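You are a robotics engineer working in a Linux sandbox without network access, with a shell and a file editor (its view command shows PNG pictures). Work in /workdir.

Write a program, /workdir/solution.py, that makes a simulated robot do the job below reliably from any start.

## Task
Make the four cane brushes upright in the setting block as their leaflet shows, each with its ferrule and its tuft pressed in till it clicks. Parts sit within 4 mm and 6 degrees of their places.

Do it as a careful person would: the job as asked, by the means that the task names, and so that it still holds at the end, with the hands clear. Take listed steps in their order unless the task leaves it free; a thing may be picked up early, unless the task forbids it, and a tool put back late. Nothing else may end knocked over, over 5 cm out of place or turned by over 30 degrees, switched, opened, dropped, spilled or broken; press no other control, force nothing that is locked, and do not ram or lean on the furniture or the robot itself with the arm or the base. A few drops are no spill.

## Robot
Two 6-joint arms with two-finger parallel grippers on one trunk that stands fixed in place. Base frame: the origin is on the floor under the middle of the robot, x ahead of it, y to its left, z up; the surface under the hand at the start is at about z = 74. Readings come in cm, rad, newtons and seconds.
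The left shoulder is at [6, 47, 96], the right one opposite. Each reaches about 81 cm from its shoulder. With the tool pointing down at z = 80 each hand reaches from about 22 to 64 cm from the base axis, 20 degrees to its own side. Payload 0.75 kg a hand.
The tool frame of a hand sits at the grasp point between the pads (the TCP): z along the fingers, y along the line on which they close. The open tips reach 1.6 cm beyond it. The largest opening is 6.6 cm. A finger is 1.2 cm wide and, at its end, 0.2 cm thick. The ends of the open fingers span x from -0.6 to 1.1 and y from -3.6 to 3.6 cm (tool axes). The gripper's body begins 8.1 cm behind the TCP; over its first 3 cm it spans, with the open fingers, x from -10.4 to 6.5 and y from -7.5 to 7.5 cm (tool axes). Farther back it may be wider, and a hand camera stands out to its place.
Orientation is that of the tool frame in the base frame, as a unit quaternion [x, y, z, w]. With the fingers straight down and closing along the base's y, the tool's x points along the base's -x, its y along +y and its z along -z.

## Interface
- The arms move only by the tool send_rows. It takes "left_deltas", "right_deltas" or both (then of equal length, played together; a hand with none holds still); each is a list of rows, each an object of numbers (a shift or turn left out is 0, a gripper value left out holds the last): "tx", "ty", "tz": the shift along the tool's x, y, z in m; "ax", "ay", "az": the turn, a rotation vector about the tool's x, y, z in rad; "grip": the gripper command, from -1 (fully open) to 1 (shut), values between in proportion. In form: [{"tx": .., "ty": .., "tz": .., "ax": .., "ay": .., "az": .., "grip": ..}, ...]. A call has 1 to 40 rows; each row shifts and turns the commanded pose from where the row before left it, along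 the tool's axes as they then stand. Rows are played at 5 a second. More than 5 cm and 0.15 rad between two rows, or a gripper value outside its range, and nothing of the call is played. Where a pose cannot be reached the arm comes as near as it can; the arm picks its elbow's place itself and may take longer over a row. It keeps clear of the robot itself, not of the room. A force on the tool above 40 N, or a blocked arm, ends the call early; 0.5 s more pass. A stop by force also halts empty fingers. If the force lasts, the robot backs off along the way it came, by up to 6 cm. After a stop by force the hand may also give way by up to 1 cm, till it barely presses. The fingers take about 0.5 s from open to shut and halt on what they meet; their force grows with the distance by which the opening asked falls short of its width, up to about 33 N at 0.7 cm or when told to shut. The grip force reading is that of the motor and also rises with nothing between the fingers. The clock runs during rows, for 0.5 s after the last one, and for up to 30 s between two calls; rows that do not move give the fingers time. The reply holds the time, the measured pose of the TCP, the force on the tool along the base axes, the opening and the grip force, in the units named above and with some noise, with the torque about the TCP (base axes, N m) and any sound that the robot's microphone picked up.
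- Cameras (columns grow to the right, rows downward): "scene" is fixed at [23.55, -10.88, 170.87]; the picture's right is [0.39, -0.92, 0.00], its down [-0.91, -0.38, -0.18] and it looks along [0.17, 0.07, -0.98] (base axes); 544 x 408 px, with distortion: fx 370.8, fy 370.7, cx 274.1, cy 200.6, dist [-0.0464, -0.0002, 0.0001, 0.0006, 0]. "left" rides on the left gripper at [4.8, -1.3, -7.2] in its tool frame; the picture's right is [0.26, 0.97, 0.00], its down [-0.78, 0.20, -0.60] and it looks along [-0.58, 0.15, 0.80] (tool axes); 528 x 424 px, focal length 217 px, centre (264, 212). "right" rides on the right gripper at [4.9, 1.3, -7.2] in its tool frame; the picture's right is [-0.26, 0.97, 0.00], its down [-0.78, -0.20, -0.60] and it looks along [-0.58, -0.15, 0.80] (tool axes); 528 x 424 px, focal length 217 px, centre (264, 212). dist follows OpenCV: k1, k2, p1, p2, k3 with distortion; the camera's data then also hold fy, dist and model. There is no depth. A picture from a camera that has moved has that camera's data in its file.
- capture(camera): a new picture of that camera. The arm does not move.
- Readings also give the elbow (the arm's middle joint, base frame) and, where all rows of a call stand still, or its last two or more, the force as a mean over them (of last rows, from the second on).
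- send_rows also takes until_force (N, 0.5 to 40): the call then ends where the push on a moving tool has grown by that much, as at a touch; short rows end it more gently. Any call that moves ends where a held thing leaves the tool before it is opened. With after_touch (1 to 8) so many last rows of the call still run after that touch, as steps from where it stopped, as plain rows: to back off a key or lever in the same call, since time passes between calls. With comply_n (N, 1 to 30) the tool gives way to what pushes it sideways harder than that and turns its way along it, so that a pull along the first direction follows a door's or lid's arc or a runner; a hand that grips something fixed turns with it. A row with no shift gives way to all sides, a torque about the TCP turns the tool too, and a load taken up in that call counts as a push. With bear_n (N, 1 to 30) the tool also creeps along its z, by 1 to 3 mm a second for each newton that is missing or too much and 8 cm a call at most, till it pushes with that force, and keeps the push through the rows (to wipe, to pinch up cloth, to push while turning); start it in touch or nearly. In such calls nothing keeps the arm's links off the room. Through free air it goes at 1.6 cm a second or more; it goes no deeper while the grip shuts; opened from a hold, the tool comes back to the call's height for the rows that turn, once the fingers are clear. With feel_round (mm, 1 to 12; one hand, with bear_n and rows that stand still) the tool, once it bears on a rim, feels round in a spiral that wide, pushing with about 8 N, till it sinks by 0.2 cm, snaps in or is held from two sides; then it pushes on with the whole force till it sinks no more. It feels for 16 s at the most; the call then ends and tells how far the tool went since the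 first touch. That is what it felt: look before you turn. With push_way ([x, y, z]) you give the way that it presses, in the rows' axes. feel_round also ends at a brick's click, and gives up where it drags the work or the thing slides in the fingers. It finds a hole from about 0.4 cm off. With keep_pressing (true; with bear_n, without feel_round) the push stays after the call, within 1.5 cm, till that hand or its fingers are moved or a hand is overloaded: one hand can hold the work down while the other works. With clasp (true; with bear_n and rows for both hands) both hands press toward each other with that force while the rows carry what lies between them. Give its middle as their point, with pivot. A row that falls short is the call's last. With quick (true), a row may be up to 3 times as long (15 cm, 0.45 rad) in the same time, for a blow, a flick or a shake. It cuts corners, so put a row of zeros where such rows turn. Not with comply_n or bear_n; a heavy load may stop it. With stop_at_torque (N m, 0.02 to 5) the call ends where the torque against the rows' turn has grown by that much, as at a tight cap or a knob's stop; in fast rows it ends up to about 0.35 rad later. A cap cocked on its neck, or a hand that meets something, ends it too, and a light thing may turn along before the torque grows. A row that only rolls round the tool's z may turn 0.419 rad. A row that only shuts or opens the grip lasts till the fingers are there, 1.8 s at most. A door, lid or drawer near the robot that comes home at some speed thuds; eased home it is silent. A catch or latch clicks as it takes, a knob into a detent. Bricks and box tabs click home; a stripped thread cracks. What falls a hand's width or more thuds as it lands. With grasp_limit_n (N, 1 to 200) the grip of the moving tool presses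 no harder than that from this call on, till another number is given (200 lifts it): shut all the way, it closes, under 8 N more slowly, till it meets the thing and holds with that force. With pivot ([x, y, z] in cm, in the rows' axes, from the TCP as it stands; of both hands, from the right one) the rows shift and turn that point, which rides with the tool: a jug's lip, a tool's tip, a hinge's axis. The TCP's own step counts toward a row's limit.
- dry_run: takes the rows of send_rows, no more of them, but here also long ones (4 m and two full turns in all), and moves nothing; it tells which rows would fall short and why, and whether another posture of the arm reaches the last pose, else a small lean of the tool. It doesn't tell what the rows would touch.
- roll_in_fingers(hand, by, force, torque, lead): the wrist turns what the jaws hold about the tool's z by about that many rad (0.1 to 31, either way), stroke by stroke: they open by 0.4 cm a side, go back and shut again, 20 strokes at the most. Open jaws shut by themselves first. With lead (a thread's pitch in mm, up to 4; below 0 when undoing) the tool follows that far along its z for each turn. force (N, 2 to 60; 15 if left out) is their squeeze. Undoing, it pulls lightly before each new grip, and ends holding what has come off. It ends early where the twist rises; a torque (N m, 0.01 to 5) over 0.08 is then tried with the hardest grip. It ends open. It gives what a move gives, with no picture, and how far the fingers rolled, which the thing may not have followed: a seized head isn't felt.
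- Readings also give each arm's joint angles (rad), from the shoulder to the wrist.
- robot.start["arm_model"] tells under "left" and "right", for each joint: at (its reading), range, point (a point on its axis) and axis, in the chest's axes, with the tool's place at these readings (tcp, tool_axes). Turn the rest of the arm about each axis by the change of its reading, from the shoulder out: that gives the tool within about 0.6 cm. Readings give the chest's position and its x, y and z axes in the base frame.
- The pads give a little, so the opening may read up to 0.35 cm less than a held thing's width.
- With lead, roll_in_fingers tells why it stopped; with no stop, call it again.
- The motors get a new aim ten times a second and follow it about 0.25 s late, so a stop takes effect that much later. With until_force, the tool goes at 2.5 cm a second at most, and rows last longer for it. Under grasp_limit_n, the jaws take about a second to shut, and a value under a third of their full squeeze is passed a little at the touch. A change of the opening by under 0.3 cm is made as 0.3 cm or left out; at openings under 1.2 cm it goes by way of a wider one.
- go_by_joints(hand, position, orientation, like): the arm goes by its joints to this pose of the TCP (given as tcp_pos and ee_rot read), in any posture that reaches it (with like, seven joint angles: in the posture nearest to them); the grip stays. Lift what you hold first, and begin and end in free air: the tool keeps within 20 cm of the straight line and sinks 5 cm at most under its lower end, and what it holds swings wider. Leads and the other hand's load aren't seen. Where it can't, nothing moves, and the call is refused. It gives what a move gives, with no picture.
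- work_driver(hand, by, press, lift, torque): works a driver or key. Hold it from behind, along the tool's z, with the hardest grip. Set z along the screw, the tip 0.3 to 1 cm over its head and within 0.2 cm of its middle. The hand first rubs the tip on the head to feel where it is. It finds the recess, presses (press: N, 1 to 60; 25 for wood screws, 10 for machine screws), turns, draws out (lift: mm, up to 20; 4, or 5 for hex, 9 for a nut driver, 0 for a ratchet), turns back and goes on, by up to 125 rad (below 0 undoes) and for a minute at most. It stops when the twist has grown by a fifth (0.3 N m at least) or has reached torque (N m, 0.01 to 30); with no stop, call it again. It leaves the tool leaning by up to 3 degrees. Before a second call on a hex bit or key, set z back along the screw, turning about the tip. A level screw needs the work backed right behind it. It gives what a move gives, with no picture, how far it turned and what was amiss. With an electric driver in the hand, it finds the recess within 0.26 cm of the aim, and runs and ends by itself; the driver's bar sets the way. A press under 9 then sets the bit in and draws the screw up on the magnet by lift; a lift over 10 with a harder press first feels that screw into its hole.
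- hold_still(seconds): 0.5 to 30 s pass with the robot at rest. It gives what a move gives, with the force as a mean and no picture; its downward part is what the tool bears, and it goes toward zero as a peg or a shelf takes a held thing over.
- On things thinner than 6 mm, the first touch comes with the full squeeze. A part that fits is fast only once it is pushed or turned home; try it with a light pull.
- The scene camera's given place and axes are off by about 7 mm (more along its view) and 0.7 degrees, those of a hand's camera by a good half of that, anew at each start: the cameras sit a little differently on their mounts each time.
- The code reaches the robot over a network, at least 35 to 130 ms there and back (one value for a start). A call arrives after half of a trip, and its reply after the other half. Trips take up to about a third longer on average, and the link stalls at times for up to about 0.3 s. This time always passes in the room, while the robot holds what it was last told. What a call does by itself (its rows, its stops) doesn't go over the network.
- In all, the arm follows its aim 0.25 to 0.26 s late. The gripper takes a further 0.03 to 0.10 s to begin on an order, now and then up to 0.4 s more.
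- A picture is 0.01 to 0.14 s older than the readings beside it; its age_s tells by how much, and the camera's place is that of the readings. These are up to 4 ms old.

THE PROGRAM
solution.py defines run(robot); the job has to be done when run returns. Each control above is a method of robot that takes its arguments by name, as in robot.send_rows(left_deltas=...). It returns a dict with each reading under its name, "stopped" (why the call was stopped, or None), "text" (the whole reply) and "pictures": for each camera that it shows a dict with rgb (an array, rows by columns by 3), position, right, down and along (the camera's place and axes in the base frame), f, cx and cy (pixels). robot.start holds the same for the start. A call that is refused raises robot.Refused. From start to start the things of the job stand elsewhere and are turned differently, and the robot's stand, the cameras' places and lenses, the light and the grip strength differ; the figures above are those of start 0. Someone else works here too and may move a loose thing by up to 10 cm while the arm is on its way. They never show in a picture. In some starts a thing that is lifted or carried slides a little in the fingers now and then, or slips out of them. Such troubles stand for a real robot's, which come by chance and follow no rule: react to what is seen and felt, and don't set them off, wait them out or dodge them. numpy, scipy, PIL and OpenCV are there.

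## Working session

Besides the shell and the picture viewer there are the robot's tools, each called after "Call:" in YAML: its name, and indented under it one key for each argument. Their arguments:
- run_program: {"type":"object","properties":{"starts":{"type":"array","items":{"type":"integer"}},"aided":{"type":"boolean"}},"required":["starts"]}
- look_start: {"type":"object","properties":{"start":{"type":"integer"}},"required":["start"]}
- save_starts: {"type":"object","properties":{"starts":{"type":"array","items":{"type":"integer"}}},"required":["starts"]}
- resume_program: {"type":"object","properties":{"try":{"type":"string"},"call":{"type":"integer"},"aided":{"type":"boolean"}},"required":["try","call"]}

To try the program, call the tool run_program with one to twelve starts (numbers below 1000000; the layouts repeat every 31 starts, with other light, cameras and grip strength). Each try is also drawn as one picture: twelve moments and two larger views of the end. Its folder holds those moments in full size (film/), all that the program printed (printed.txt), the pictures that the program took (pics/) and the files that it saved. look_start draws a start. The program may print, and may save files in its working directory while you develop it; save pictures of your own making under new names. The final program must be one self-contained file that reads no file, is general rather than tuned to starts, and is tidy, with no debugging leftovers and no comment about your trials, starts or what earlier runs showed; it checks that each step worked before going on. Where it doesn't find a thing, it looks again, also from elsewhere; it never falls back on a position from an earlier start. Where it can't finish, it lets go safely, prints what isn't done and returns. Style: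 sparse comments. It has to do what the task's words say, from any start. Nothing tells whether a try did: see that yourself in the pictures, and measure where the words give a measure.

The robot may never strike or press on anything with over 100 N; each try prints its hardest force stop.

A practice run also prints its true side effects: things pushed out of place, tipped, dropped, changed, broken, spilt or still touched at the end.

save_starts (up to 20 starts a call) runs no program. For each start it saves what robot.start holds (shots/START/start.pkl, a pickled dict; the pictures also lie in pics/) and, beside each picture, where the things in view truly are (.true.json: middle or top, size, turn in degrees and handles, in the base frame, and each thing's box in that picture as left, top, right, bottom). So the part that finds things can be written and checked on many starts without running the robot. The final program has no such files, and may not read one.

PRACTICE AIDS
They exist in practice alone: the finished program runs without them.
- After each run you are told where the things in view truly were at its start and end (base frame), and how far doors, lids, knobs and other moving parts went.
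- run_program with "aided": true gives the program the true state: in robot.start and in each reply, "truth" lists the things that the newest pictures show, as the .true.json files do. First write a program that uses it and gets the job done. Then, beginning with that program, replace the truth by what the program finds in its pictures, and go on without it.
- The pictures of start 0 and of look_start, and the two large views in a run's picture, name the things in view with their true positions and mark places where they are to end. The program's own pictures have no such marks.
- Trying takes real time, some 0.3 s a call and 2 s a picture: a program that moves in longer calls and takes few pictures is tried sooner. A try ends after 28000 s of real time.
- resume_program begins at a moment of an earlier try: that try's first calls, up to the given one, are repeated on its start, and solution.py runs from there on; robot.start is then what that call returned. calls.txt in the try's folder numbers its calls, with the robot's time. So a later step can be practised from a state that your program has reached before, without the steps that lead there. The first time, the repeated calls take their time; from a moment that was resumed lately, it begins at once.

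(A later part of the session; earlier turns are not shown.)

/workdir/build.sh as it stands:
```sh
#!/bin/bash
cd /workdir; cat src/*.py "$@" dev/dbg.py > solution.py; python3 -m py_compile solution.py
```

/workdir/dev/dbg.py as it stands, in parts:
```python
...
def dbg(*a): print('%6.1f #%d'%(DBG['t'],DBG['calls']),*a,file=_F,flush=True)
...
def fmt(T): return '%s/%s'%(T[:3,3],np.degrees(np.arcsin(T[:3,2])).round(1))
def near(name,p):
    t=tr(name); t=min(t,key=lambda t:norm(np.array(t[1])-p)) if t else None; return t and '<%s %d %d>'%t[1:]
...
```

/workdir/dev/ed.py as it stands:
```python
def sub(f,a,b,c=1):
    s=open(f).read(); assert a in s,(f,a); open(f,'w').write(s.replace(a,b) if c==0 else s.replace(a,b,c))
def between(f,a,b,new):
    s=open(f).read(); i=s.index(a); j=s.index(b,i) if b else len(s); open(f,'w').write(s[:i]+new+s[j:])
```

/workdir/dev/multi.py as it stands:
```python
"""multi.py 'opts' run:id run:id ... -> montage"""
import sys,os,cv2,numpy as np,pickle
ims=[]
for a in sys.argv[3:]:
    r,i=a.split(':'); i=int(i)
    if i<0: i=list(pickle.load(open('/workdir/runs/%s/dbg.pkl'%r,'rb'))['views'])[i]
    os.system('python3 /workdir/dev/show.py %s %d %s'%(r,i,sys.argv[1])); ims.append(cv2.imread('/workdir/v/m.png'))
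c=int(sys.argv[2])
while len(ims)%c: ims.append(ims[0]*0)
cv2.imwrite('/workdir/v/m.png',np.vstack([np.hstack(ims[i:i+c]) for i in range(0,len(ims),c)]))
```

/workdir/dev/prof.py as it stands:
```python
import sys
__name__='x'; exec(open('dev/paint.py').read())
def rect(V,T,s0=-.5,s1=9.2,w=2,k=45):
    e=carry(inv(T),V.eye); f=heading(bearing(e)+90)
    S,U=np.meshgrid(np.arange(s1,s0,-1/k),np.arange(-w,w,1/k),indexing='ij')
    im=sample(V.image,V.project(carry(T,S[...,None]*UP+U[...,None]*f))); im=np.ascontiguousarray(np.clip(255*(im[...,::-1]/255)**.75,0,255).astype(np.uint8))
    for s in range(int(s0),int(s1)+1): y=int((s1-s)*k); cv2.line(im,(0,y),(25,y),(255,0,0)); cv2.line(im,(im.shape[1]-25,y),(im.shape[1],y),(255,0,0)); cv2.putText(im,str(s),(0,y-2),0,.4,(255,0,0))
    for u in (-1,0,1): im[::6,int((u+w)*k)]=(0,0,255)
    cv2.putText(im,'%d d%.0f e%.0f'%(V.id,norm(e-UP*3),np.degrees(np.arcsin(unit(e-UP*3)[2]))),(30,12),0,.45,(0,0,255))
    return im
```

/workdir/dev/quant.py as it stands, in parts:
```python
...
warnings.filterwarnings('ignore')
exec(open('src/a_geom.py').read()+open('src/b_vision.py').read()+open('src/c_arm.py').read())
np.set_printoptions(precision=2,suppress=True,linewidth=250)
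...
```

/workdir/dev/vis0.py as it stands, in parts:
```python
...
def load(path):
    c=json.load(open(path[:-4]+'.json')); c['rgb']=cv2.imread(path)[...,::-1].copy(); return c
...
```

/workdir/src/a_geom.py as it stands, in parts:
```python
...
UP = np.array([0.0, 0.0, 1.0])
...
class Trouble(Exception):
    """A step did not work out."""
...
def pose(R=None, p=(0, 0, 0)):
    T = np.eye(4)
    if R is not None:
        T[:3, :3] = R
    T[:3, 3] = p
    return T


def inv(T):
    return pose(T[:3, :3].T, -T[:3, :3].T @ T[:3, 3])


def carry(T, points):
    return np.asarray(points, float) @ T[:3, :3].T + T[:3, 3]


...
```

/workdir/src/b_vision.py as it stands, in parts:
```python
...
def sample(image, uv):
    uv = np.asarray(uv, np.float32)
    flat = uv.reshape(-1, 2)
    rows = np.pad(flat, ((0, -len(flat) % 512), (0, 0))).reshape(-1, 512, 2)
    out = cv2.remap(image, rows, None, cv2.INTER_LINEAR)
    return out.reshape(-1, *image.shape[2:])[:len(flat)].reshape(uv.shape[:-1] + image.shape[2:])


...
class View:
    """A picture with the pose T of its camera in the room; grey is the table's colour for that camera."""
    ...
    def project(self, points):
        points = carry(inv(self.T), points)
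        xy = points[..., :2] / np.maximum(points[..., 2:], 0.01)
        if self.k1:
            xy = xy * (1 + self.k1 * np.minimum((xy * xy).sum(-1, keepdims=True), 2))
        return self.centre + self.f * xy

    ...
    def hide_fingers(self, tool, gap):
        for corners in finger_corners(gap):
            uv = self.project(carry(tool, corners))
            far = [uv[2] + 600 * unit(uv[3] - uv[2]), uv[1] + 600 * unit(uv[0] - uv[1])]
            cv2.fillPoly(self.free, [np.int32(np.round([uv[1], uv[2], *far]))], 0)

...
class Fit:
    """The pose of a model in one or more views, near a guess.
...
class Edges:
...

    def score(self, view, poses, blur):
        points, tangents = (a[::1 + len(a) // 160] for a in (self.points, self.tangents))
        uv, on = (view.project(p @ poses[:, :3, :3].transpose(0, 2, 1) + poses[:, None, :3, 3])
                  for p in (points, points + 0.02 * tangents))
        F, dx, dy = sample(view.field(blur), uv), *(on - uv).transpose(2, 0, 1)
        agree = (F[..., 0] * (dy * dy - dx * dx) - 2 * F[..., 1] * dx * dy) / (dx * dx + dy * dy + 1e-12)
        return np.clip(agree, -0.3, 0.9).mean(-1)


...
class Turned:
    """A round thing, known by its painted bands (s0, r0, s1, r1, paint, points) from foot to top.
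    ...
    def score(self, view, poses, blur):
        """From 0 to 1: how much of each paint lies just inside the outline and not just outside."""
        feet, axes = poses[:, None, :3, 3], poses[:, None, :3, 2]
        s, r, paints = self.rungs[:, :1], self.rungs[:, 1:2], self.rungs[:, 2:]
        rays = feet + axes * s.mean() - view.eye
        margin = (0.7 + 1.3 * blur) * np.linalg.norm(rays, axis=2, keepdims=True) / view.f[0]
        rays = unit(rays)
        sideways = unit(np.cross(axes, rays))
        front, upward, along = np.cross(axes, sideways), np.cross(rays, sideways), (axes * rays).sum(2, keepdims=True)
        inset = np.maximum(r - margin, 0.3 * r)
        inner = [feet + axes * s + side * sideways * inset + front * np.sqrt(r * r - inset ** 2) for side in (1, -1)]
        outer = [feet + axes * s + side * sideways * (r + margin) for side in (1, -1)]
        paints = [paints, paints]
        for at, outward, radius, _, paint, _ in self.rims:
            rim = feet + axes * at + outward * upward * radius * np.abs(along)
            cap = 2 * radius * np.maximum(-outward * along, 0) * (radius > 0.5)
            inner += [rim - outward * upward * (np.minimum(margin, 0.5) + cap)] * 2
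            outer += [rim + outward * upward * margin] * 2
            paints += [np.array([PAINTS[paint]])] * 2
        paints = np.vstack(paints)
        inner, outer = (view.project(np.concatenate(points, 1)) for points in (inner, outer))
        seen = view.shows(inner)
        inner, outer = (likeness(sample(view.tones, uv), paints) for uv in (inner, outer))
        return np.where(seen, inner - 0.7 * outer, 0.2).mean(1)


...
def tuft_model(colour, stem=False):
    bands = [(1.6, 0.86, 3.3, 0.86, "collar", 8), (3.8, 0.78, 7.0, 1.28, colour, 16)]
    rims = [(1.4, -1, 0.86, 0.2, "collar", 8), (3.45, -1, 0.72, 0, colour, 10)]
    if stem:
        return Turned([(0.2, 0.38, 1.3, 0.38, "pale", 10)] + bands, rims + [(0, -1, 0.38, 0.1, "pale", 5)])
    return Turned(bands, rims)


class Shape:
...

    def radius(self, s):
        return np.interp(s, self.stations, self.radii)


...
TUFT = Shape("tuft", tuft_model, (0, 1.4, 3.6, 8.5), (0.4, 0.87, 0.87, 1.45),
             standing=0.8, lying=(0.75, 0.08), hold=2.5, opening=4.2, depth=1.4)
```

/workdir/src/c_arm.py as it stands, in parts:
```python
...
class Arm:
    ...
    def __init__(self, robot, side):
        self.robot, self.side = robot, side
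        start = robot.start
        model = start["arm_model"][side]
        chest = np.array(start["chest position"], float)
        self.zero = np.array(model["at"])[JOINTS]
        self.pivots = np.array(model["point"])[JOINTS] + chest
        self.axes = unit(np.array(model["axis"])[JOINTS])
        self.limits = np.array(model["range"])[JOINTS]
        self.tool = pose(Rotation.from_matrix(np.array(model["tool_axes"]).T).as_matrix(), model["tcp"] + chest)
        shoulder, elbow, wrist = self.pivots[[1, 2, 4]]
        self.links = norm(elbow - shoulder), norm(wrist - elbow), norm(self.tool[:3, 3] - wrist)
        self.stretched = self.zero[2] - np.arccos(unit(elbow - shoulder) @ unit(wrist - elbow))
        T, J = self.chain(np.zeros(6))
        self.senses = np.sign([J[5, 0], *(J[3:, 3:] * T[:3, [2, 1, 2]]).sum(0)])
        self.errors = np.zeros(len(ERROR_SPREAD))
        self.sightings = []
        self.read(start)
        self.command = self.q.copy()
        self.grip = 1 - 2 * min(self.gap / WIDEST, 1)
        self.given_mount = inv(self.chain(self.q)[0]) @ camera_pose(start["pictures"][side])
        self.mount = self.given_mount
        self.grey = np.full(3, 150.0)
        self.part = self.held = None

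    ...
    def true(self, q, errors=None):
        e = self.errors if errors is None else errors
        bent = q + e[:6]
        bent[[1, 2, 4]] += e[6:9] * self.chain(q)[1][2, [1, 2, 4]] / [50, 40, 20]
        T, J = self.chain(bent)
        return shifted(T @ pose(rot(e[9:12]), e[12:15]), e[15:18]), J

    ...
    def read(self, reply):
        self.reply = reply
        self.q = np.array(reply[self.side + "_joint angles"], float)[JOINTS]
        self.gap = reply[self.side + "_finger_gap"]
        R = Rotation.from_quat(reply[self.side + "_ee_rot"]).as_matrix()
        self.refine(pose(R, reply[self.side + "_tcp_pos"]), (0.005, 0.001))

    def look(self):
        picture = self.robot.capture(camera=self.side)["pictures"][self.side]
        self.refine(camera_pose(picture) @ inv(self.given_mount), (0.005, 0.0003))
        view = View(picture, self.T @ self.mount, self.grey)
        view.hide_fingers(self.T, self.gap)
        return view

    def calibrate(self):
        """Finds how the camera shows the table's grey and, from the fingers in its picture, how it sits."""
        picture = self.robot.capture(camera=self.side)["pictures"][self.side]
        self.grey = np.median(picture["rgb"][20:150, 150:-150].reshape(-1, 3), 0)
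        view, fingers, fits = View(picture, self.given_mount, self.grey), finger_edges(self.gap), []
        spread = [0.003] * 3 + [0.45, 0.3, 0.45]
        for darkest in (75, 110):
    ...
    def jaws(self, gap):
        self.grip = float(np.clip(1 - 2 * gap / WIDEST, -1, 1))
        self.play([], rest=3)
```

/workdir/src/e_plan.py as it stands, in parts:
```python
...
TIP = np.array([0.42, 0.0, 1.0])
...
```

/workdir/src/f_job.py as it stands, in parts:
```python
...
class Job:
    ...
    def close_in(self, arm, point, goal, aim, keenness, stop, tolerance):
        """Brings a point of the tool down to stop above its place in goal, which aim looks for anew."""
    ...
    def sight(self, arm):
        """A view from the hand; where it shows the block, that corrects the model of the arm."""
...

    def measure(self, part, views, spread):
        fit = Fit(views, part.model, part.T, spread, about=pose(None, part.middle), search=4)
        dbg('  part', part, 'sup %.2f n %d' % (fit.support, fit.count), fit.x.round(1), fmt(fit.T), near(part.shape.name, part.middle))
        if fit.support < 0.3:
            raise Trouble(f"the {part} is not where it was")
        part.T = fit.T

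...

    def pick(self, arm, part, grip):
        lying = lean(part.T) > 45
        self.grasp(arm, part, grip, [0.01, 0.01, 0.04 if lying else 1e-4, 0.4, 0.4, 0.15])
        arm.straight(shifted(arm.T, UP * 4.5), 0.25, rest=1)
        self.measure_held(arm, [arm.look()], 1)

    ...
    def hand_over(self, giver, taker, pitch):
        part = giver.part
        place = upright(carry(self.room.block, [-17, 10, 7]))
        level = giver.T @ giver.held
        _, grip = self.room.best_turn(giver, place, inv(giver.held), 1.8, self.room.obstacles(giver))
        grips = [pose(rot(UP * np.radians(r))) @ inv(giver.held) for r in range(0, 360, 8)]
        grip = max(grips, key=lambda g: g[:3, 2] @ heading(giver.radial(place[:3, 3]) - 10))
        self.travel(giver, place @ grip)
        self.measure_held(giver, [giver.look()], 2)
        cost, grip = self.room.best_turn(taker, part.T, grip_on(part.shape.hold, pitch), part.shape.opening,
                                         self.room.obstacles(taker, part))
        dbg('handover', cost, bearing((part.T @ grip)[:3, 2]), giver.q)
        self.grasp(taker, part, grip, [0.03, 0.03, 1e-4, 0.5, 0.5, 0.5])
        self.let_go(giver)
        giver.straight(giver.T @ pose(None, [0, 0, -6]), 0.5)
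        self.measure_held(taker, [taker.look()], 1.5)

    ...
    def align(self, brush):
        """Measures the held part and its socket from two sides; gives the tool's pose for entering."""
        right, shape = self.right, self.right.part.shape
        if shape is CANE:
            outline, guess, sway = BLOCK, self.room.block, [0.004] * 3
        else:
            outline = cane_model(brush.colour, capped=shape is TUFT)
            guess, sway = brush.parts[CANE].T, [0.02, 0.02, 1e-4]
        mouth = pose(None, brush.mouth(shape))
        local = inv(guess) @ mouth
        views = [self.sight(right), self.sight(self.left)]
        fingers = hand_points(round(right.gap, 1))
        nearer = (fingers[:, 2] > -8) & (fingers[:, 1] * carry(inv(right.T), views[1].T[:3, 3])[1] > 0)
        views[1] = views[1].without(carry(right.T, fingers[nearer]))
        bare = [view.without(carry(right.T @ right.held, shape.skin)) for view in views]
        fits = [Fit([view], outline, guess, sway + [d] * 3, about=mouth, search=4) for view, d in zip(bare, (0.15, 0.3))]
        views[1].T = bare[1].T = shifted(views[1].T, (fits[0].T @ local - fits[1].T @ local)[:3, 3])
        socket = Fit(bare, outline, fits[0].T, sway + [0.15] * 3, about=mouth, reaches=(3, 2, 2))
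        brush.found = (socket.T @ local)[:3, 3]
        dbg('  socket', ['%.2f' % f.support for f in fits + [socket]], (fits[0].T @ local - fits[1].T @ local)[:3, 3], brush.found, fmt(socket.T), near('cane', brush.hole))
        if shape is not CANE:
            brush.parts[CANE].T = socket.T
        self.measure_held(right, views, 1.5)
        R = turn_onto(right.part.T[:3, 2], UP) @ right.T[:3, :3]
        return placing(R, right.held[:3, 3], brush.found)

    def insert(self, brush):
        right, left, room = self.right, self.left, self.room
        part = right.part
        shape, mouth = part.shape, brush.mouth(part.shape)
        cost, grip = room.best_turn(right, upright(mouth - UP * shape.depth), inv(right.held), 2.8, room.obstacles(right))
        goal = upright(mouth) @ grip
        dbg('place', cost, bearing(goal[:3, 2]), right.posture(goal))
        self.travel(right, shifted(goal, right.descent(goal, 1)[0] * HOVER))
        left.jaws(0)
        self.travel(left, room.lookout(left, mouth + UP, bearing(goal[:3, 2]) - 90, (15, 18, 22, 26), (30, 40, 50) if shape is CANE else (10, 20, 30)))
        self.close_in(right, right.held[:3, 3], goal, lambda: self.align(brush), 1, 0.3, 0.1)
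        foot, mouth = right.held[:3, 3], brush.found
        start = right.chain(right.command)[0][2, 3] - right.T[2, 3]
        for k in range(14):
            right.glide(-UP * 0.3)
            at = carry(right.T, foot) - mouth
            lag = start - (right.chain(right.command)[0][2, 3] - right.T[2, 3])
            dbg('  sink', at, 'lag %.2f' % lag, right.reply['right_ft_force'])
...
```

Call:
run_program:
  starts: [1,4,7]
  aided: true

```text
start 1: the program ran to its end; ended at 70 s after 44 calls; force stops 0; side effects: none; picture: runs/018_start1/film.png
truly, at the start (base frame, cm): red-bound cane middle [54.2, 15.3, 75.5], turned 168.0 degrees; copper ferrule middle [53.2, -8.9, 74.9], turned -62.0 degrees; blue-bound cane middle [45.3, 17.4, 75.5], turned 168.0 degrees; copper ferrule middle [44.2, -1.6, 74.9], turned -86.0 degrees; black-bound cane middle [58.7, 14.3, 75.5], turned 168.0 degrees; copper ferrule middle [43.7, -6.0, 74.9], turned -92.0 degrees; white-bound cane middle [49.7, 16.4, 75.5], turned 168.0 degrees; copper ferrule middle [53.5, -18.0, 74.9], turned -64.0 degrees; flax tuft middle [47.5, -28.2, 79.0], turned -80.0 degrees; iris leaf tuft middle [37.2, -30.1, 79.0], turned -80.0 degrees; pine needle tuft middle [52.6, -27.3, 79.0], turned -80.0 degrees; coconut fibre tuft middle [42.4, -29.1, 79.0], turned -80.0 degrees; tuft holder middle [44.9, -28.7, 75.1], turned -80.0 degrees; black thumb nut middle [45.2, -46.1, 74.8], turned -90.0 degrees; cane rest middle [51.8, 15.9, 74.6], turned -103.0 degrees; black thumb nut middle [50.8, -46.1, 74.8], turned -90.0 degrees
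truly, at the end (base frame, cm): red-bound cane middle [54.2, 15.3, 75.5], turned 168.0 degrees; copper ferrule middle [53.2, -8.9, 74.9], turned -62.0 degrees; blue-bound cane middle [45.3, 17.4, 75.5], turned 168.0 degrees; copper ferrule middle [44.2, -1.6, 74.9], turned -86.0 degrees; black-bound cane middle [58.7, 14.3, 75.5], turned 168.0 degrees; copper ferrule middle [43.7, -6.0, 74.9], turned -92.0 degrees; white-bound cane middle [49.7, 16.4, 75.5], turned 168.0 degrees; copper ferrule middle [53.5, -18.0, 74.9], turned -64.0 degrees; flax tuft middle [47.5, -28.2, 79.0], turned -80.0 degrees; iris leaf tuft middle [37.2, -30.1, 79.0], turned -80.0 degrees; pine needle tuft middle [52.6, -27.3, 79.0], turned -80.0 degrees; coconut fibre tuft middle [42.4, -29.1, 79.0], turned -80.0 degrees; tuft holder middle [44.9, -28.7, 75.1], turned -80.0 degrees; black thumb nut middle [45.2, -46.1, 74.8], turned -90.0 degrees; black thumb nut middle [50.8, -46.1, 74.8], turned -90.0 degrees; black thumb nut middle [45.2, -51.5, 74.8], turned -90.0 degrees
CRASH Trouble('the flax tuft is not where it was')

start 4: the program ran to its end; ended at 72 s after 42 calls; force stops 0; side effects: none; picture: runs/018_start4/film.png
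truly, at the start (base frame, cm): red-bound cane middle [53.6, 15.1, 75.5], turned 176.0 degrees; copper ferrule middle [43.3, -4.4, 74.9], turned -77.0 degrees; blue-bound cane middle [44.4, 15.8, 75.5], turned 176.0 degrees; copper ferrule middle [51.9, -11.6, 74.9], turned -111.0 degrees; black-bound cane middle [58.2, 14.7, 75.5], turned 176.0 degrees; copper ferrule middle [48.4, -7.5, 74.9], turned -87.0 degrees; white-bound cane middle [49.0, 15.4, 75.5], turned 176.0 degrees; copper ferrule middle [42.4, -11.8, 74.9], turned -110.0 degrees; flax tuft middle [51.4, -26.5, 79.0], turned -107.0 degrees; iris leaf tuft middle [41.4, -23.5, 79.0], turned -107.0 degrees; pine needle tuft middle [56.4, -28.0, 79.0], turned -107.0 degrees; coconut fibre tuft middle [46.4, -25.0, 79.0], turned -107.0 degrees; tuft holder middle [48.9, -25.7, 75.1], turned -107.0 degrees; black thumb nut middle [45.2, -46.1, 74.8], turned -90.0 degrees; black thumb nut middle [50.8, -46.1, 74.8], turned -90.0 degrees; cane rest middle [51.1, 15.3, 74.6], turned -95.0 degrees
truly, at the end (base frame, cm): red-bound cane middle [53.6, 15.1, 75.5], turned 176.0 degrees; copper ferrule middle [43.3, -4.4, 74.9], turned -77.0 degrees; blue-bound cane middle [44.4, 15.8, 75.5], turned 176.0 degrees; copper ferrule middle [51.9, -11.6, 74.9], turned -111.0 degrees; black-bound cane middle [58.2, 14.7, 75.5], turned 176.0 degrees; copper ferrule middle [48.4, -7.5, 74.9], turned -87.0 degrees; white-bound cane middle [49.0, 15.4, 75.5], turned 176.0 degrees; copper ferrule middle [42.4, -11.8, 74.9], turned -110.0 degrees; flax tuft middle [51.4, -26.5, 79.0], turned -107.0 degrees; iris leaf tuft middle [41.4, -23.5, 79.0], turned -107.0 degrees; pine needle tuft middle [56.4, -28.0, 79.0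], turned -107.0 degrees; coconut fibre tuft middle [46.4, -25.0, 79.0], turned -107.0 degrees; tuft holder middle [48.9, -25.7, 75.1], turned -107.0 degrees; black thumb nut middle [50.8, -46.1, 74.8], turned -90.0 degrees; black thumb nut middle [45.2, -51.5, 74.8], turned -90.0 degrees; black thumb nut middle [50.8, -51.5, 74.8], turned -90.0 degrees
CRASH Trouble('the coconut tuft is not where it was')

start 7: the program ran to its end; ended at 95 s after 55 calls; force stops 0; side effects: tuft flax is still touched; picture: runs/018_start7/film.png
truly, at the start (base frame, cm): red-bound cane middle [47.4, 14.4, 75.5], turned 171.0 degrees; copper ferrule middle [54.2, 2.8, 74.9], turned -67.0 degrees; blue-bound cane middle [38.4, 16.0, 75.5], turned 171.0 degrees; copper ferrule middle [49.0, -5.3, 74.9], turned -67.0 degrees; black-bound cane middle [52.0, 13.6, 75.5], turned 171.0 degrees; copper ferrule middle [53.2, -3.4, 74.9], turned -112.0 degrees; white-bound cane middle [42.9, 15.2, 75.5], turned 171.0 degrees; copper ferrule middle [60.1, -27.3, 74.9], turned -126.0 degrees; flax tuft middle [47.3, -26.9, 79.0], turned -67.0 degrees; iris leaf tuft middle [37.7, -31.0, 79.0], turned -67.0 degrees; pine needle tuft middle [52.1, -24.9, 79.0], turned -67.0 degrees; coconut fibre tuft middle [42.5, -29.0, 79.0], turned -67.0 degrees; tuft holder middle [44.9, -27.9, 75.1], turned -67.0 degrees; cane rest middle [45.0, 14.8, 74.6], turned -100.0 degrees; black thumb nut middle [45.2, -46.1, 74.8], turned -90.0 degrees
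truly, at the end (base frame, cm): red-bound cane middle [47.4, 14.4, 75.5], turned 171.0 degrees; copper ferrule middle [54.2, 2.8, 74.9], turned -67.0 degrees; blue-bound cane middle [38.4, 16.0, 75.5], turned 171.0 degrees; black-bound cane middle [52.0, 13.6, 75.5], turned 171.0 degrees; white-bound cane middle [42.9, 15.2, 75.5], turned 171.0 degrees; copper ferrule middle [60.1, -27.3, 74.9], turned -126.0 degrees; flax tuft middle [52.5, -8.1, 89.2], turned -167.0 degrees; iris leaf tuft middle [37.5, -31.0, 79.0], turned -67.0 degrees; pine needle tuft middle [51.8, -24.9, 79.0], turned -67.0 degrees; coconut fibre tuft middle [42.3, -29.0, 79.0], turned -67.0 degrees; tuft holder middle [44.7, -28.0, 75.1], turned -67.0 degrees; cane rest middle [45.0, 14.8, 74.6], turned -100.0 degrees; cane brush leaflet middle [80.0, -3.8, 87.3], turned -85.0 degrees; black thumb nut middle [50.8, -46.1, 74.8], turned -90.0 degrees; black thumb nut middle [45.2, -46.1, 74.8], turned -90.0 degrees; peg holder middle [51.7, 65.2, 75.6], turned -90.0 degrees
CRASH Trouble('the left camera finds no place to look from')
```

```bash
cd /workdir && for s in 1 4 7; do echo == $s; grep -v "block" runs/018_start$s/dbg.txt | cut -c1-220 | tail -22; done; python3 dev/multi.py '-s 1.3' 2 018_start1:-1 018_start4:-1 018_start7:-1 018_start7:-3
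```

```text
== 1
  70.2 #44 ):
  File "solution.py", line 1224, in run
    try: _run(tap)
         ~~~~^^^^^
  File "solution.py", line 1150, in run
    J.pick(R,p,g); R.look()
    ~~~~~~^^^^^^^
  File "solution.py", line 992, in pick
    self.grasp(arm, part, grip, [0.01, 0.01, 0.04 if lying else 1e-4, 0.4, 0.4, 0.15])
    ~~~~~~~~~~^^^^^^^^^^^^^^^^^^^^^^^^^^^^^^^^^^^^^^^^^^^^^^^^^^^^^^^^^^^^^^^^^^^^^^^^
  File "solution.py", line 982, in grasp
    self.close_in(arm, TIP, part.T @ grip, aim, 0.5, 0.05, 0.3)
    ~~~~~~~~~~~~~^^^^^^^^^^^^^^^^^^^^^^^^^^^^^^^^^^^^^^^^^^^^^^
  File "solution.py", line 939, in close_in
    goal = aim()
  File "solution.py", line 979, in aim
    self.measure(part, [self.sight(arm)], spread)
    ~~~~~~~~~~~~^^^^^^^^^^^^^^^^^^^^^^^^^^^^^^^^^
  File "solution.py", line 966, in measure
    raise Trouble(f"the {part} is not where it was")
<run_path>.Trouble: the flax tuft is not where it was

== 4
  71.8 #42   part coconut tuft sup 0.22 n 14 [-0.   0.  -0.  -0.7 -2.1  0.4] [ 44.53 -26.48  74.9 ]/[-0.2 -0.1 89.7] <[46.4, -25.0, 79.0] -107 0>
  71.8 #42   File "solution.py", line 1224, in run
    try: _run(tap)
         ~~~~^^^^^
  File "solution.py", line 1150, in run
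    J.pick(R,p,g); R.look()
    ~~~~~~^^^^^^^
  File "solution.py", line 992, in pick
    self.grasp(arm, part, grip, [0.01, 0.01, 0.04 if lying else 1e-4, 0.4, 0.4, 0.15])
    ~~~~~~~~~~^^^^^^^^^^^^^^^^^^^^^^^^^^^^^^^^^^^^^^^^^^^^^^^^^^^^^^^^^^^^^^^^^^^^^^^^
  File "solution.py", line 982, in grasp
    self.close_in(arm, TIP, part.T @ grip, aim, 0.5, 0.05, 0.3)
    ~~~~~~~~~~~~~^^^^^^^^^^^^^^^^^^^^^^^^^^^^^^^^^^^^^^^^^^^^^^
  File "solution.py", line 939, in close_in
    goal = aim()
  File "solution.py", line 979, in aim
    self.measure(part, [self.sight(arm)], spread)
    ~~~~~~~~~~~~^^^^^^^^^^^^^^^^^^^^^^^^^^^^^^^^^
  File "solution.py", line 966, in measure
    raise Trouble(f"the {part} is not where it was")
<run_path>.Trouble: the coconut tuft is not where it was

== 7
   2.9 #5 True [-0.24  0.27  0.4 ] [126. 123. 113.]
  49.8 #31 flax tuft 6.249896102295705
  64.0 #37   part flax tuft sup 0.40 n 26 [ 0.7 -0.4  0.   0.1 -0.8  1.4] [ 47.62 -27.05  74.96]/[-0.2 -0.4 89.5] <[47.3, -26.9, 79.0] -67 0>
  67.7 #41   part flax tuft sup 0.36 n 23 [ 0.2  0.2  0.  -0.   0.1 -0.5] [ 47.61 -27.01  74.89]/[-0.1 -0.5 89.5] <[47.3, -26.9, 79.0] -67 0>
  67.7 #41   cone 2.2 miss [ 0.25 -0.07  0.39] rot [-0.5 -0.9 -0.2] [  3.  -5. -12.   7.   1.  -1.] [-0.04 -0.08  1.  ]
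  69.4 #42   cone 1.2 miss [ 0.31 -0.13  0.06] rot [-0.5 -1.3 -0.3] [ 6. -9. -4.  8.  1.  2.] 
  70.6 #44   part flax tuft sup 0.30 n 19 [0.  0.5 0.  0.  0.2 0.5] [ 47.61 -26.94  74.97]/[ 0.1 -0.5 89.5] <[47.3, -26.9, 79.0] -67 0>
  70.6 #44   cone 0.5 miss [0.06 0.07 0.15] rot [-0.7 -1.2 -0.3] [ 3. -7. -6.  9.  1. -4.] 
  71.9 #45   cone 0 miss [ 0.05 -0.09 -0.07] rot [-0.8 -1.  -0.4] [  5. -10.  -2.  10.   1.  -6.] 
  73.3 #46 gap 1.57 2.479025166633739
  75.5 #48   held flax tuft sup 0.23 n 13 [ 0.9 -0.1 -1.   0.4 -0.5 -0.5] [ 47.17 -27.    78.9 ]/[-0.  -0.8 89.2] <[46.8, -27.1, 82.9] -67 0>
  94.8 #55 Traceback (most recent call last):
  File "solution.py", line 1224, in run
    try: _run(tap)
         ~~~~^^^^^
  File "solution.py", line 1152, in run
    L.jaws(0); J.travel(L,J.room.lookout(L,H-UP,-70,(13,),(0,))); R.look(); L.look()
                          ~~~~~~~~~~~~~~^^^^^^^^^^^^^^^^^^^^^^^
  File "solution.py", line 892, in lookout
    raise Trouble(f"the {arm.side} camera finds no place to look from")
<run_path>.Trouble: the left camera finds no place to look from
```

View /workdir/v/m.png

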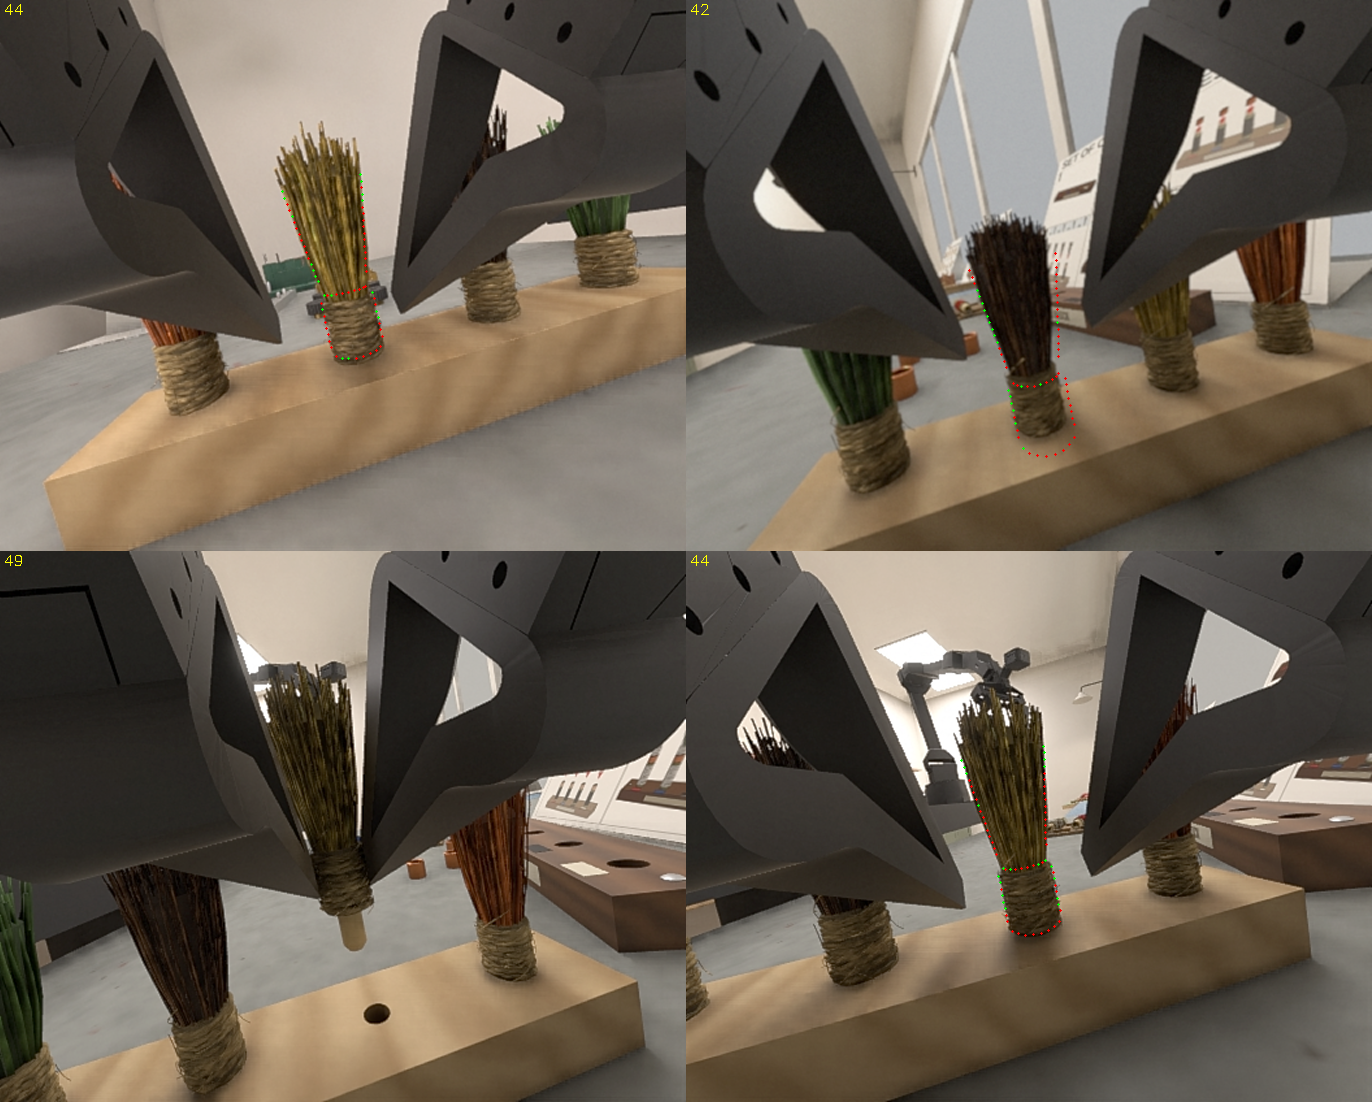

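```bash
cd /workdir && cat > /tmp/a.py <<'E'
exec(open('dev/prof.py').read())
run='runs/018_start7'; D=pickle.load(open(run+'/dbg.pkl','rb'))
def V(i):
    v=D['views'][i]; V=View(dict(v['pic'],rgb=cv2.imread(run+'/v%04d.png'%i)[...,::-1]),v['T'],v['grey']); V.id=i; return V
F={f['id']:f for f in D['fits'] if f['k'][0]=='Turned'}
T44=F[44]['T']; v=V(49)
m=[m for m in D['moves'] if m['n']==46][0]; m2=[m for m in D['moves'] if m['n']==47][0]
held=inv(m['T'])@T44; held[1,3]-=carry(held,UP*2.5)[1]
T=m2['T']@held
ims=[rect(V(37),T44,-.5,4.5,1.5,110),rect(V(44),T44,-.5,4.5,1.5,110),rect(v,T,-.5,4.5,1.5,110),rect(v,F[48]['T'],-.5,4.5,1.5,110)]
cv2.imwrite('v/m.png',np.hstack(ims))
for s in (0.1,0.4,0.8,1.0): print(sample(v.tones,v.project(carry(T,[[0,0,s]]))))
E
python3 /tmp/a.py
```

```text
[[-0.52  0.2   0.48]]
[[-0.53  0.2   0.48]]
[[-0.64  0.2   0.48]]
[[-0.7   0.18  0.43]]
```

View /workdir/v/m.png

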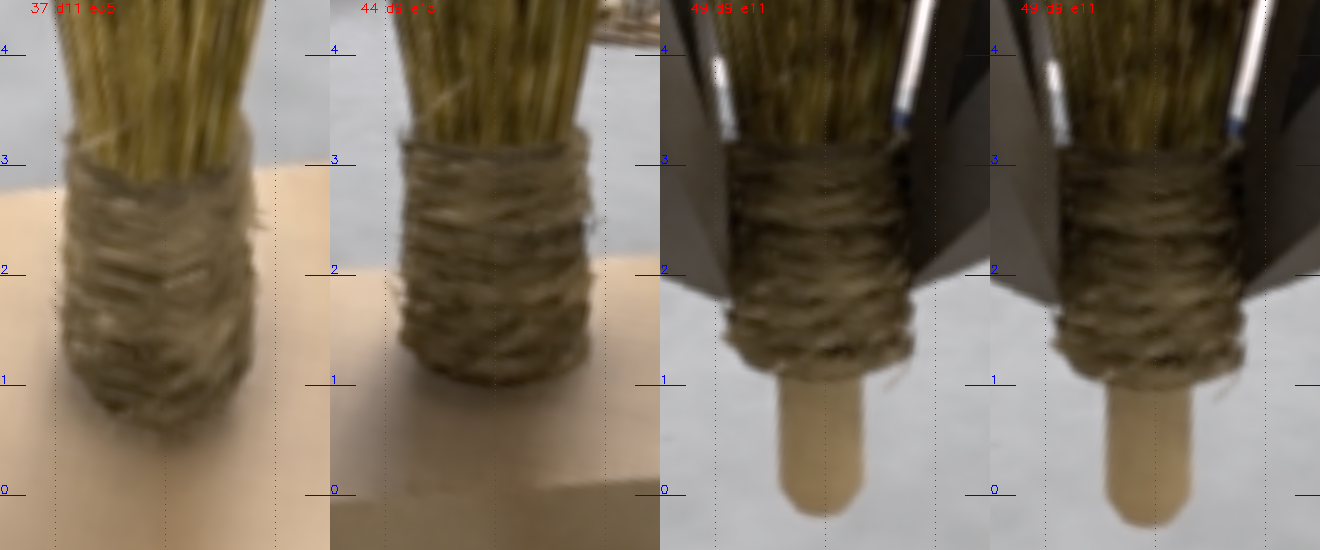

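```bash
cd /workdir && cat > /tmp/e.py <<'E'
exec(open('dev/ed.py').read())
b='src/b_vision.py'
sub(b,'''    "flax":''','''    "stem": (-0.45, 0.2, 0.48, 0.30, 0.03, 0.06),
    "flax":''')
sub(b,'''Turned([(0.2, 0.38, 1.3, 0.38, "pale", 10)] + bands, rims + [(0, -1, 0.38, 0.1, "pale", 5)])''','''Turned([(0.2, 0.38, 1.2, 0.38, "stem", 14)] + bands, rims + [(0, -1, 0.36, 0.15, "stem", 8)])''')
sub(b,'def score(self, view, poses, blur):\n        """From 0','def score(self, view, poses, blur, unseen=0.2):\n        """From 0')
sub(b,'''        return np.where(seen, inner - 0.7 * outer, 0.2).mean(1)
''','''        return np.where(seen, inner - 0.7 * outer, unseen).mean(1)

    def presence(self, view, T):
        """The score of what is in sight, and the share that is."""
        low, high = (self.score(view, T[None], 1.2, unseen)[0] for unseen in (0, 1))
        return low / max(1 - high + low, 0.05), 1 - high + low
''')
c='src/c_arm.py'
sub(c,'''        view.hide_fingers(self.T, self.gap)
        return view
''','''        view.hide_fingers(self.T, self.gap)
        view.q = self.q.copy()
        return view

    def updated(self, views):
        for view in views:
            view.T = self.true(view.q)[0] @ self.mount
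        return views
''')
f='src/f_job.py'
between(f,'    def measure(self','    def pick(','''    def measure(self, part, views, guess, spread):
        fit = Fit(views, part.model, guess, spread, about=pose(None, carry(guess, UP * part.shape.hold)), search=4)
        dbg('  part', part, 'sup %.2f n %d' % (fit.support, fit.count), np.array(part.model.presence(views[-1], fit.T)), fit.x.round(1), fmt(fit.T), near(part.shape.name, part.middle))
        if part.model.presence(views[-1], fit.T)[0] < 0.3:
            raise Trouble(f"the {part} is not where it was")
        part.T = fit.T

    def measure_held(self, arm, views):
        """Where the part lies in the fingers: as it was taken, unless the pictures show that it slid."""
        model, options = arm.part.shape.held_model(arm.part.colour), []
        for spread, search, penalty in (([0.012, 0.03, 0.012, 0.2, 0.05, 0.2], 3, 0), ([0.02, 0.15, 0.02, 0.5, 0.05, 0.5], 5, 0.08)):
            fit = Fit(views, model, arm.T @ arm.taken, spread, about=arm.T @ pose(None, TIP), search=search)
            dbg('  held', arm.part, 'sup %.2f n %d' % (fit.support, fit.count), np.array([model.presence(v, fit.T) for v in views]).ravel(), fit.x.round(1), fmt(fit.T), near(arm.part.shape.name, fit.T[:3, 3]))
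            options.append((fit.support - penalty, fit.T))
        if options[1][0] > options[0][0]:
            arm.taken = inv(arm.T) @ options[1][1]
        arm.part.T = max(options, key=lambda o: o[0])[1]
        arm.held = inv(arm.T) @ arm.part.T

    # ---- taking

    def grasp(self, arm, part, grip, spread):
        guess, views = part.T, []

        def aim():
            views.append(self.sight(arm))
            self.measure(part, arm.updated(views[-3:]), guess, spread)
            return part.T @ grip
        arm.jaws(part.shape.opening)
        self.close_in(arm, TIP, part.T @ grip, aim, 0.5, 0.05, 0.3)
        held = inv(arm.T) @ part.T
        arm.jaws(0)
        s = carry(inv(held), TIP)[2]
        dbg('gap', arm.gap, s)
        held[1, 3] -= carry(held, UP * s)[1]
        arm.part, arm.held, arm.taken = part, held, held

''')
sub(f,'[arm.look()], 1)','[arm.look()])'); sub(f,'[giver.look()], 2)','[giver.look()])'); sub(f,'[taker.look()], 1.5)','[taker.look()])'); sub(f,'views, 1.5)','views)')
sub(f,'else (10, 20, 30)','else (8, 16, 24, 32)')
sub(b,'''    def radius(self, s):''','''    def held_model(self, colour):
        return tuft_model(colour, stem=True) if self is TUFT else self.model(colour)

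    def radius(self, s):''')
sub(c,'self.part = self.held = None','self.part = self.held = self.taken = None')
E
python3 /tmp/e.py && ./build.sh dev/aided.py
```

```text
(no output)
```

Call:
run_program:
  starts: [1,4]
  aided: true

```text
start 1: the program ran to its end; ended at 244 s after 178 calls; force stops 1, the hardest at 41 N; side effects: cane flax is still touched; ferrule is still touched; picture: runs/019_start1/film.png
truly, at the start (base frame, cm): red-bound cane middle [54.2, 15.3, 75.5], turned 168.0 degrees; copper ferrule middle [53.2, -8.9, 74.9], turned -62.0 degrees; blue-bound cane middle [45.3, 17.4, 75.5], turned 168.0 degrees; copper ferrule middle [44.2, -1.6, 74.9], turned -86.0 degrees; black-bound cane middle [58.7, 14.3, 75.5], turned 168.0 degrees; copper ferrule middle [43.7, -6.0, 74.9], turned -92.0 degrees; white-bound cane middle [49.7, 16.4, 75.5], turned 168.0 degrees; copper ferrule middle [53.5, -18.0, 74.9], turned -64.0 degrees; flax tuft middle [47.5, -28.2, 79.0], turned -80.0 degrees; iris leaf tuft middle [37.2, -30.1, 79.0], turned -80.0 degrees; pine needle tuft middle [52.6, -27.3, 79.0], turned -80.0 degrees; coconut fibre tuft middle [42.4, -29.1, 79.0], turned -80.0 degrees; tuft holder middle [44.9, -28.7, 75.1], turned -80.0 degrees; black thumb nut middle [45.2, -46.1, 74.8], turned -90.0 degrees; cane rest middle [51.8, 15.9, 74.6], turned -103.0 degrees; black thumb nut middle [50.8, -46.1, 74.8], turned -90.0 degrees
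truly, at the end (base frame, cm): red-bound cane middle [60.7, 1.0, 79.7], turned -143.0 degrees; blue-bound cane middle [45.1, 17.4, 75.6], turned 168.0 degrees; copper ferrule middle [44.2, -1.6, 74.9], turned -86.0 degrees; black-bound cane middle [58.6, 14.4, 75.6], turned 168.0 degrees; copper ferrule middle [60.9, 1.0, 85.3], turned -86.0 degrees; white-bound cane middle [49.6, 16.4, 75.6], turned 168.0 degrees; copper ferrule middle [53.5, -18.0, 74.9], turned -64.0 degrees; flax tuft middle [47.5, -28.2, 79.0], turned -80.0 degrees; iris leaf tuft middle [37.2, -30.1, 79.0], turned -80.0 degrees; pine needle tuft middle [52.6, -27.3, 79.0], turned -80.0 degrees; coconut fibre tuft middle [42.4, -29.1, 79.0], turned -80.0 degrees; cane rest middle [51.7, 16.0, 74.6], turned -103.0 degrees; cane brush leaflet middle [81.2, -12.7, 87.3], turned -99.0 degrees; tuft holder middle [44.9, -28.7, 75.1], turned -80.0 degrees
CRASH Trouble('the right arm stopped in row 6 (right hand): the force on the tool passed its limit at 41 N (the readings are from after the stop); the commanded pose is now the measured one')

start 4: the program ran to its end; ended at 219 s after 157 calls; force stops 0; side effects: ferrule is still touched; picture: runs/019_start4/film.png
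truly, at the start (base frame, cm): red-bound cane middle [53.6, 15.1, 75.5], turned 176.0 degrees; copper ferrule middle [43.3, -4.4, 74.9], turned -77.0 degrees; blue-bound cane middle [44.4, 15.8, 75.5], turned 176.0 degrees; copper ferrule middle [51.9, -11.6, 74.9], turned -111.0 degrees; black-bound cane middle [58.2, 14.7, 75.5], turned 176.0 degrees; copper ferrule middle [48.4, -7.5, 74.9], turned -87.0 degrees; white-bound cane middle [49.0, 15.4, 75.5], turned 176.0 degrees; copper ferrule middle [42.4, -11.8, 74.9], turned -110.0 degrees; flax tuft middle [51.4, -26.5, 79.0], turned -107.0 degrees; iris leaf tuft middle [41.4, -23.5, 79.0], turned -107.0 degrees; pine needle tuft middle [56.4, -28.0, 79.0], turned -107.0 degrees; coconut fibre tuft middle [46.4, -25.0, 79.0], turned -107.0 degrees; tuft holder middle [48.9, -25.7, 75.1], turned -107.0 degrees; black thumb nut middle [45.2, -46.1, 74.8], turned -90.0 degrees; black thumb nut middle [50.8, -46.1, 74.8], turned -90.0 degrees; cane rest middle [51.1, 15.3, 74.6], turned -95.0 degrees
truly, at the end (base frame, cm): red-bound cane middle [60.8, 1.1, 79.7], turned -167.0 degrees; copper ferrule middle [43.3, -4.4, 74.9], turned -77.0 degrees; blue-bound cane middle [44.2, 15.8, 75.6], turned 177.0 degrees; black-bound cane middle [58.0, 14.8, 75.6], turned 177.0 degrees; copper ferrule middle [48.4, -7.5, 74.9], turned -87.0 degrees; white-bound cane middle [48.8, 15.5, 75.6], turned 177.0 degrees; copper ferrule middle [60.9, 1.2, 85.7], turned -85.0 degrees; flax tuft middle [51.4, -26.5, 79.0], turned -107.0 degrees; iris leaf tuft middle [41.4, -23.5, 79.0], turned -107.0 degrees; pine needle tuft middle [56.4, -28.0, 79.0], turned -107.0 degrees; coconut fibre tuft middle [46.4, -25.0, 79.0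], turned -107.0 degrees; cane brush leaflet middle [77.7, -3.8, 87.3], turned -86.0 degrees; cane rest middle [50.9, 15.3, 74.6], turned -94.0 degrees; tuft holder middle [48.9, -25.7, 75.1], turned -107.0 degrees
CRASH Trouble('it does not go in')
```

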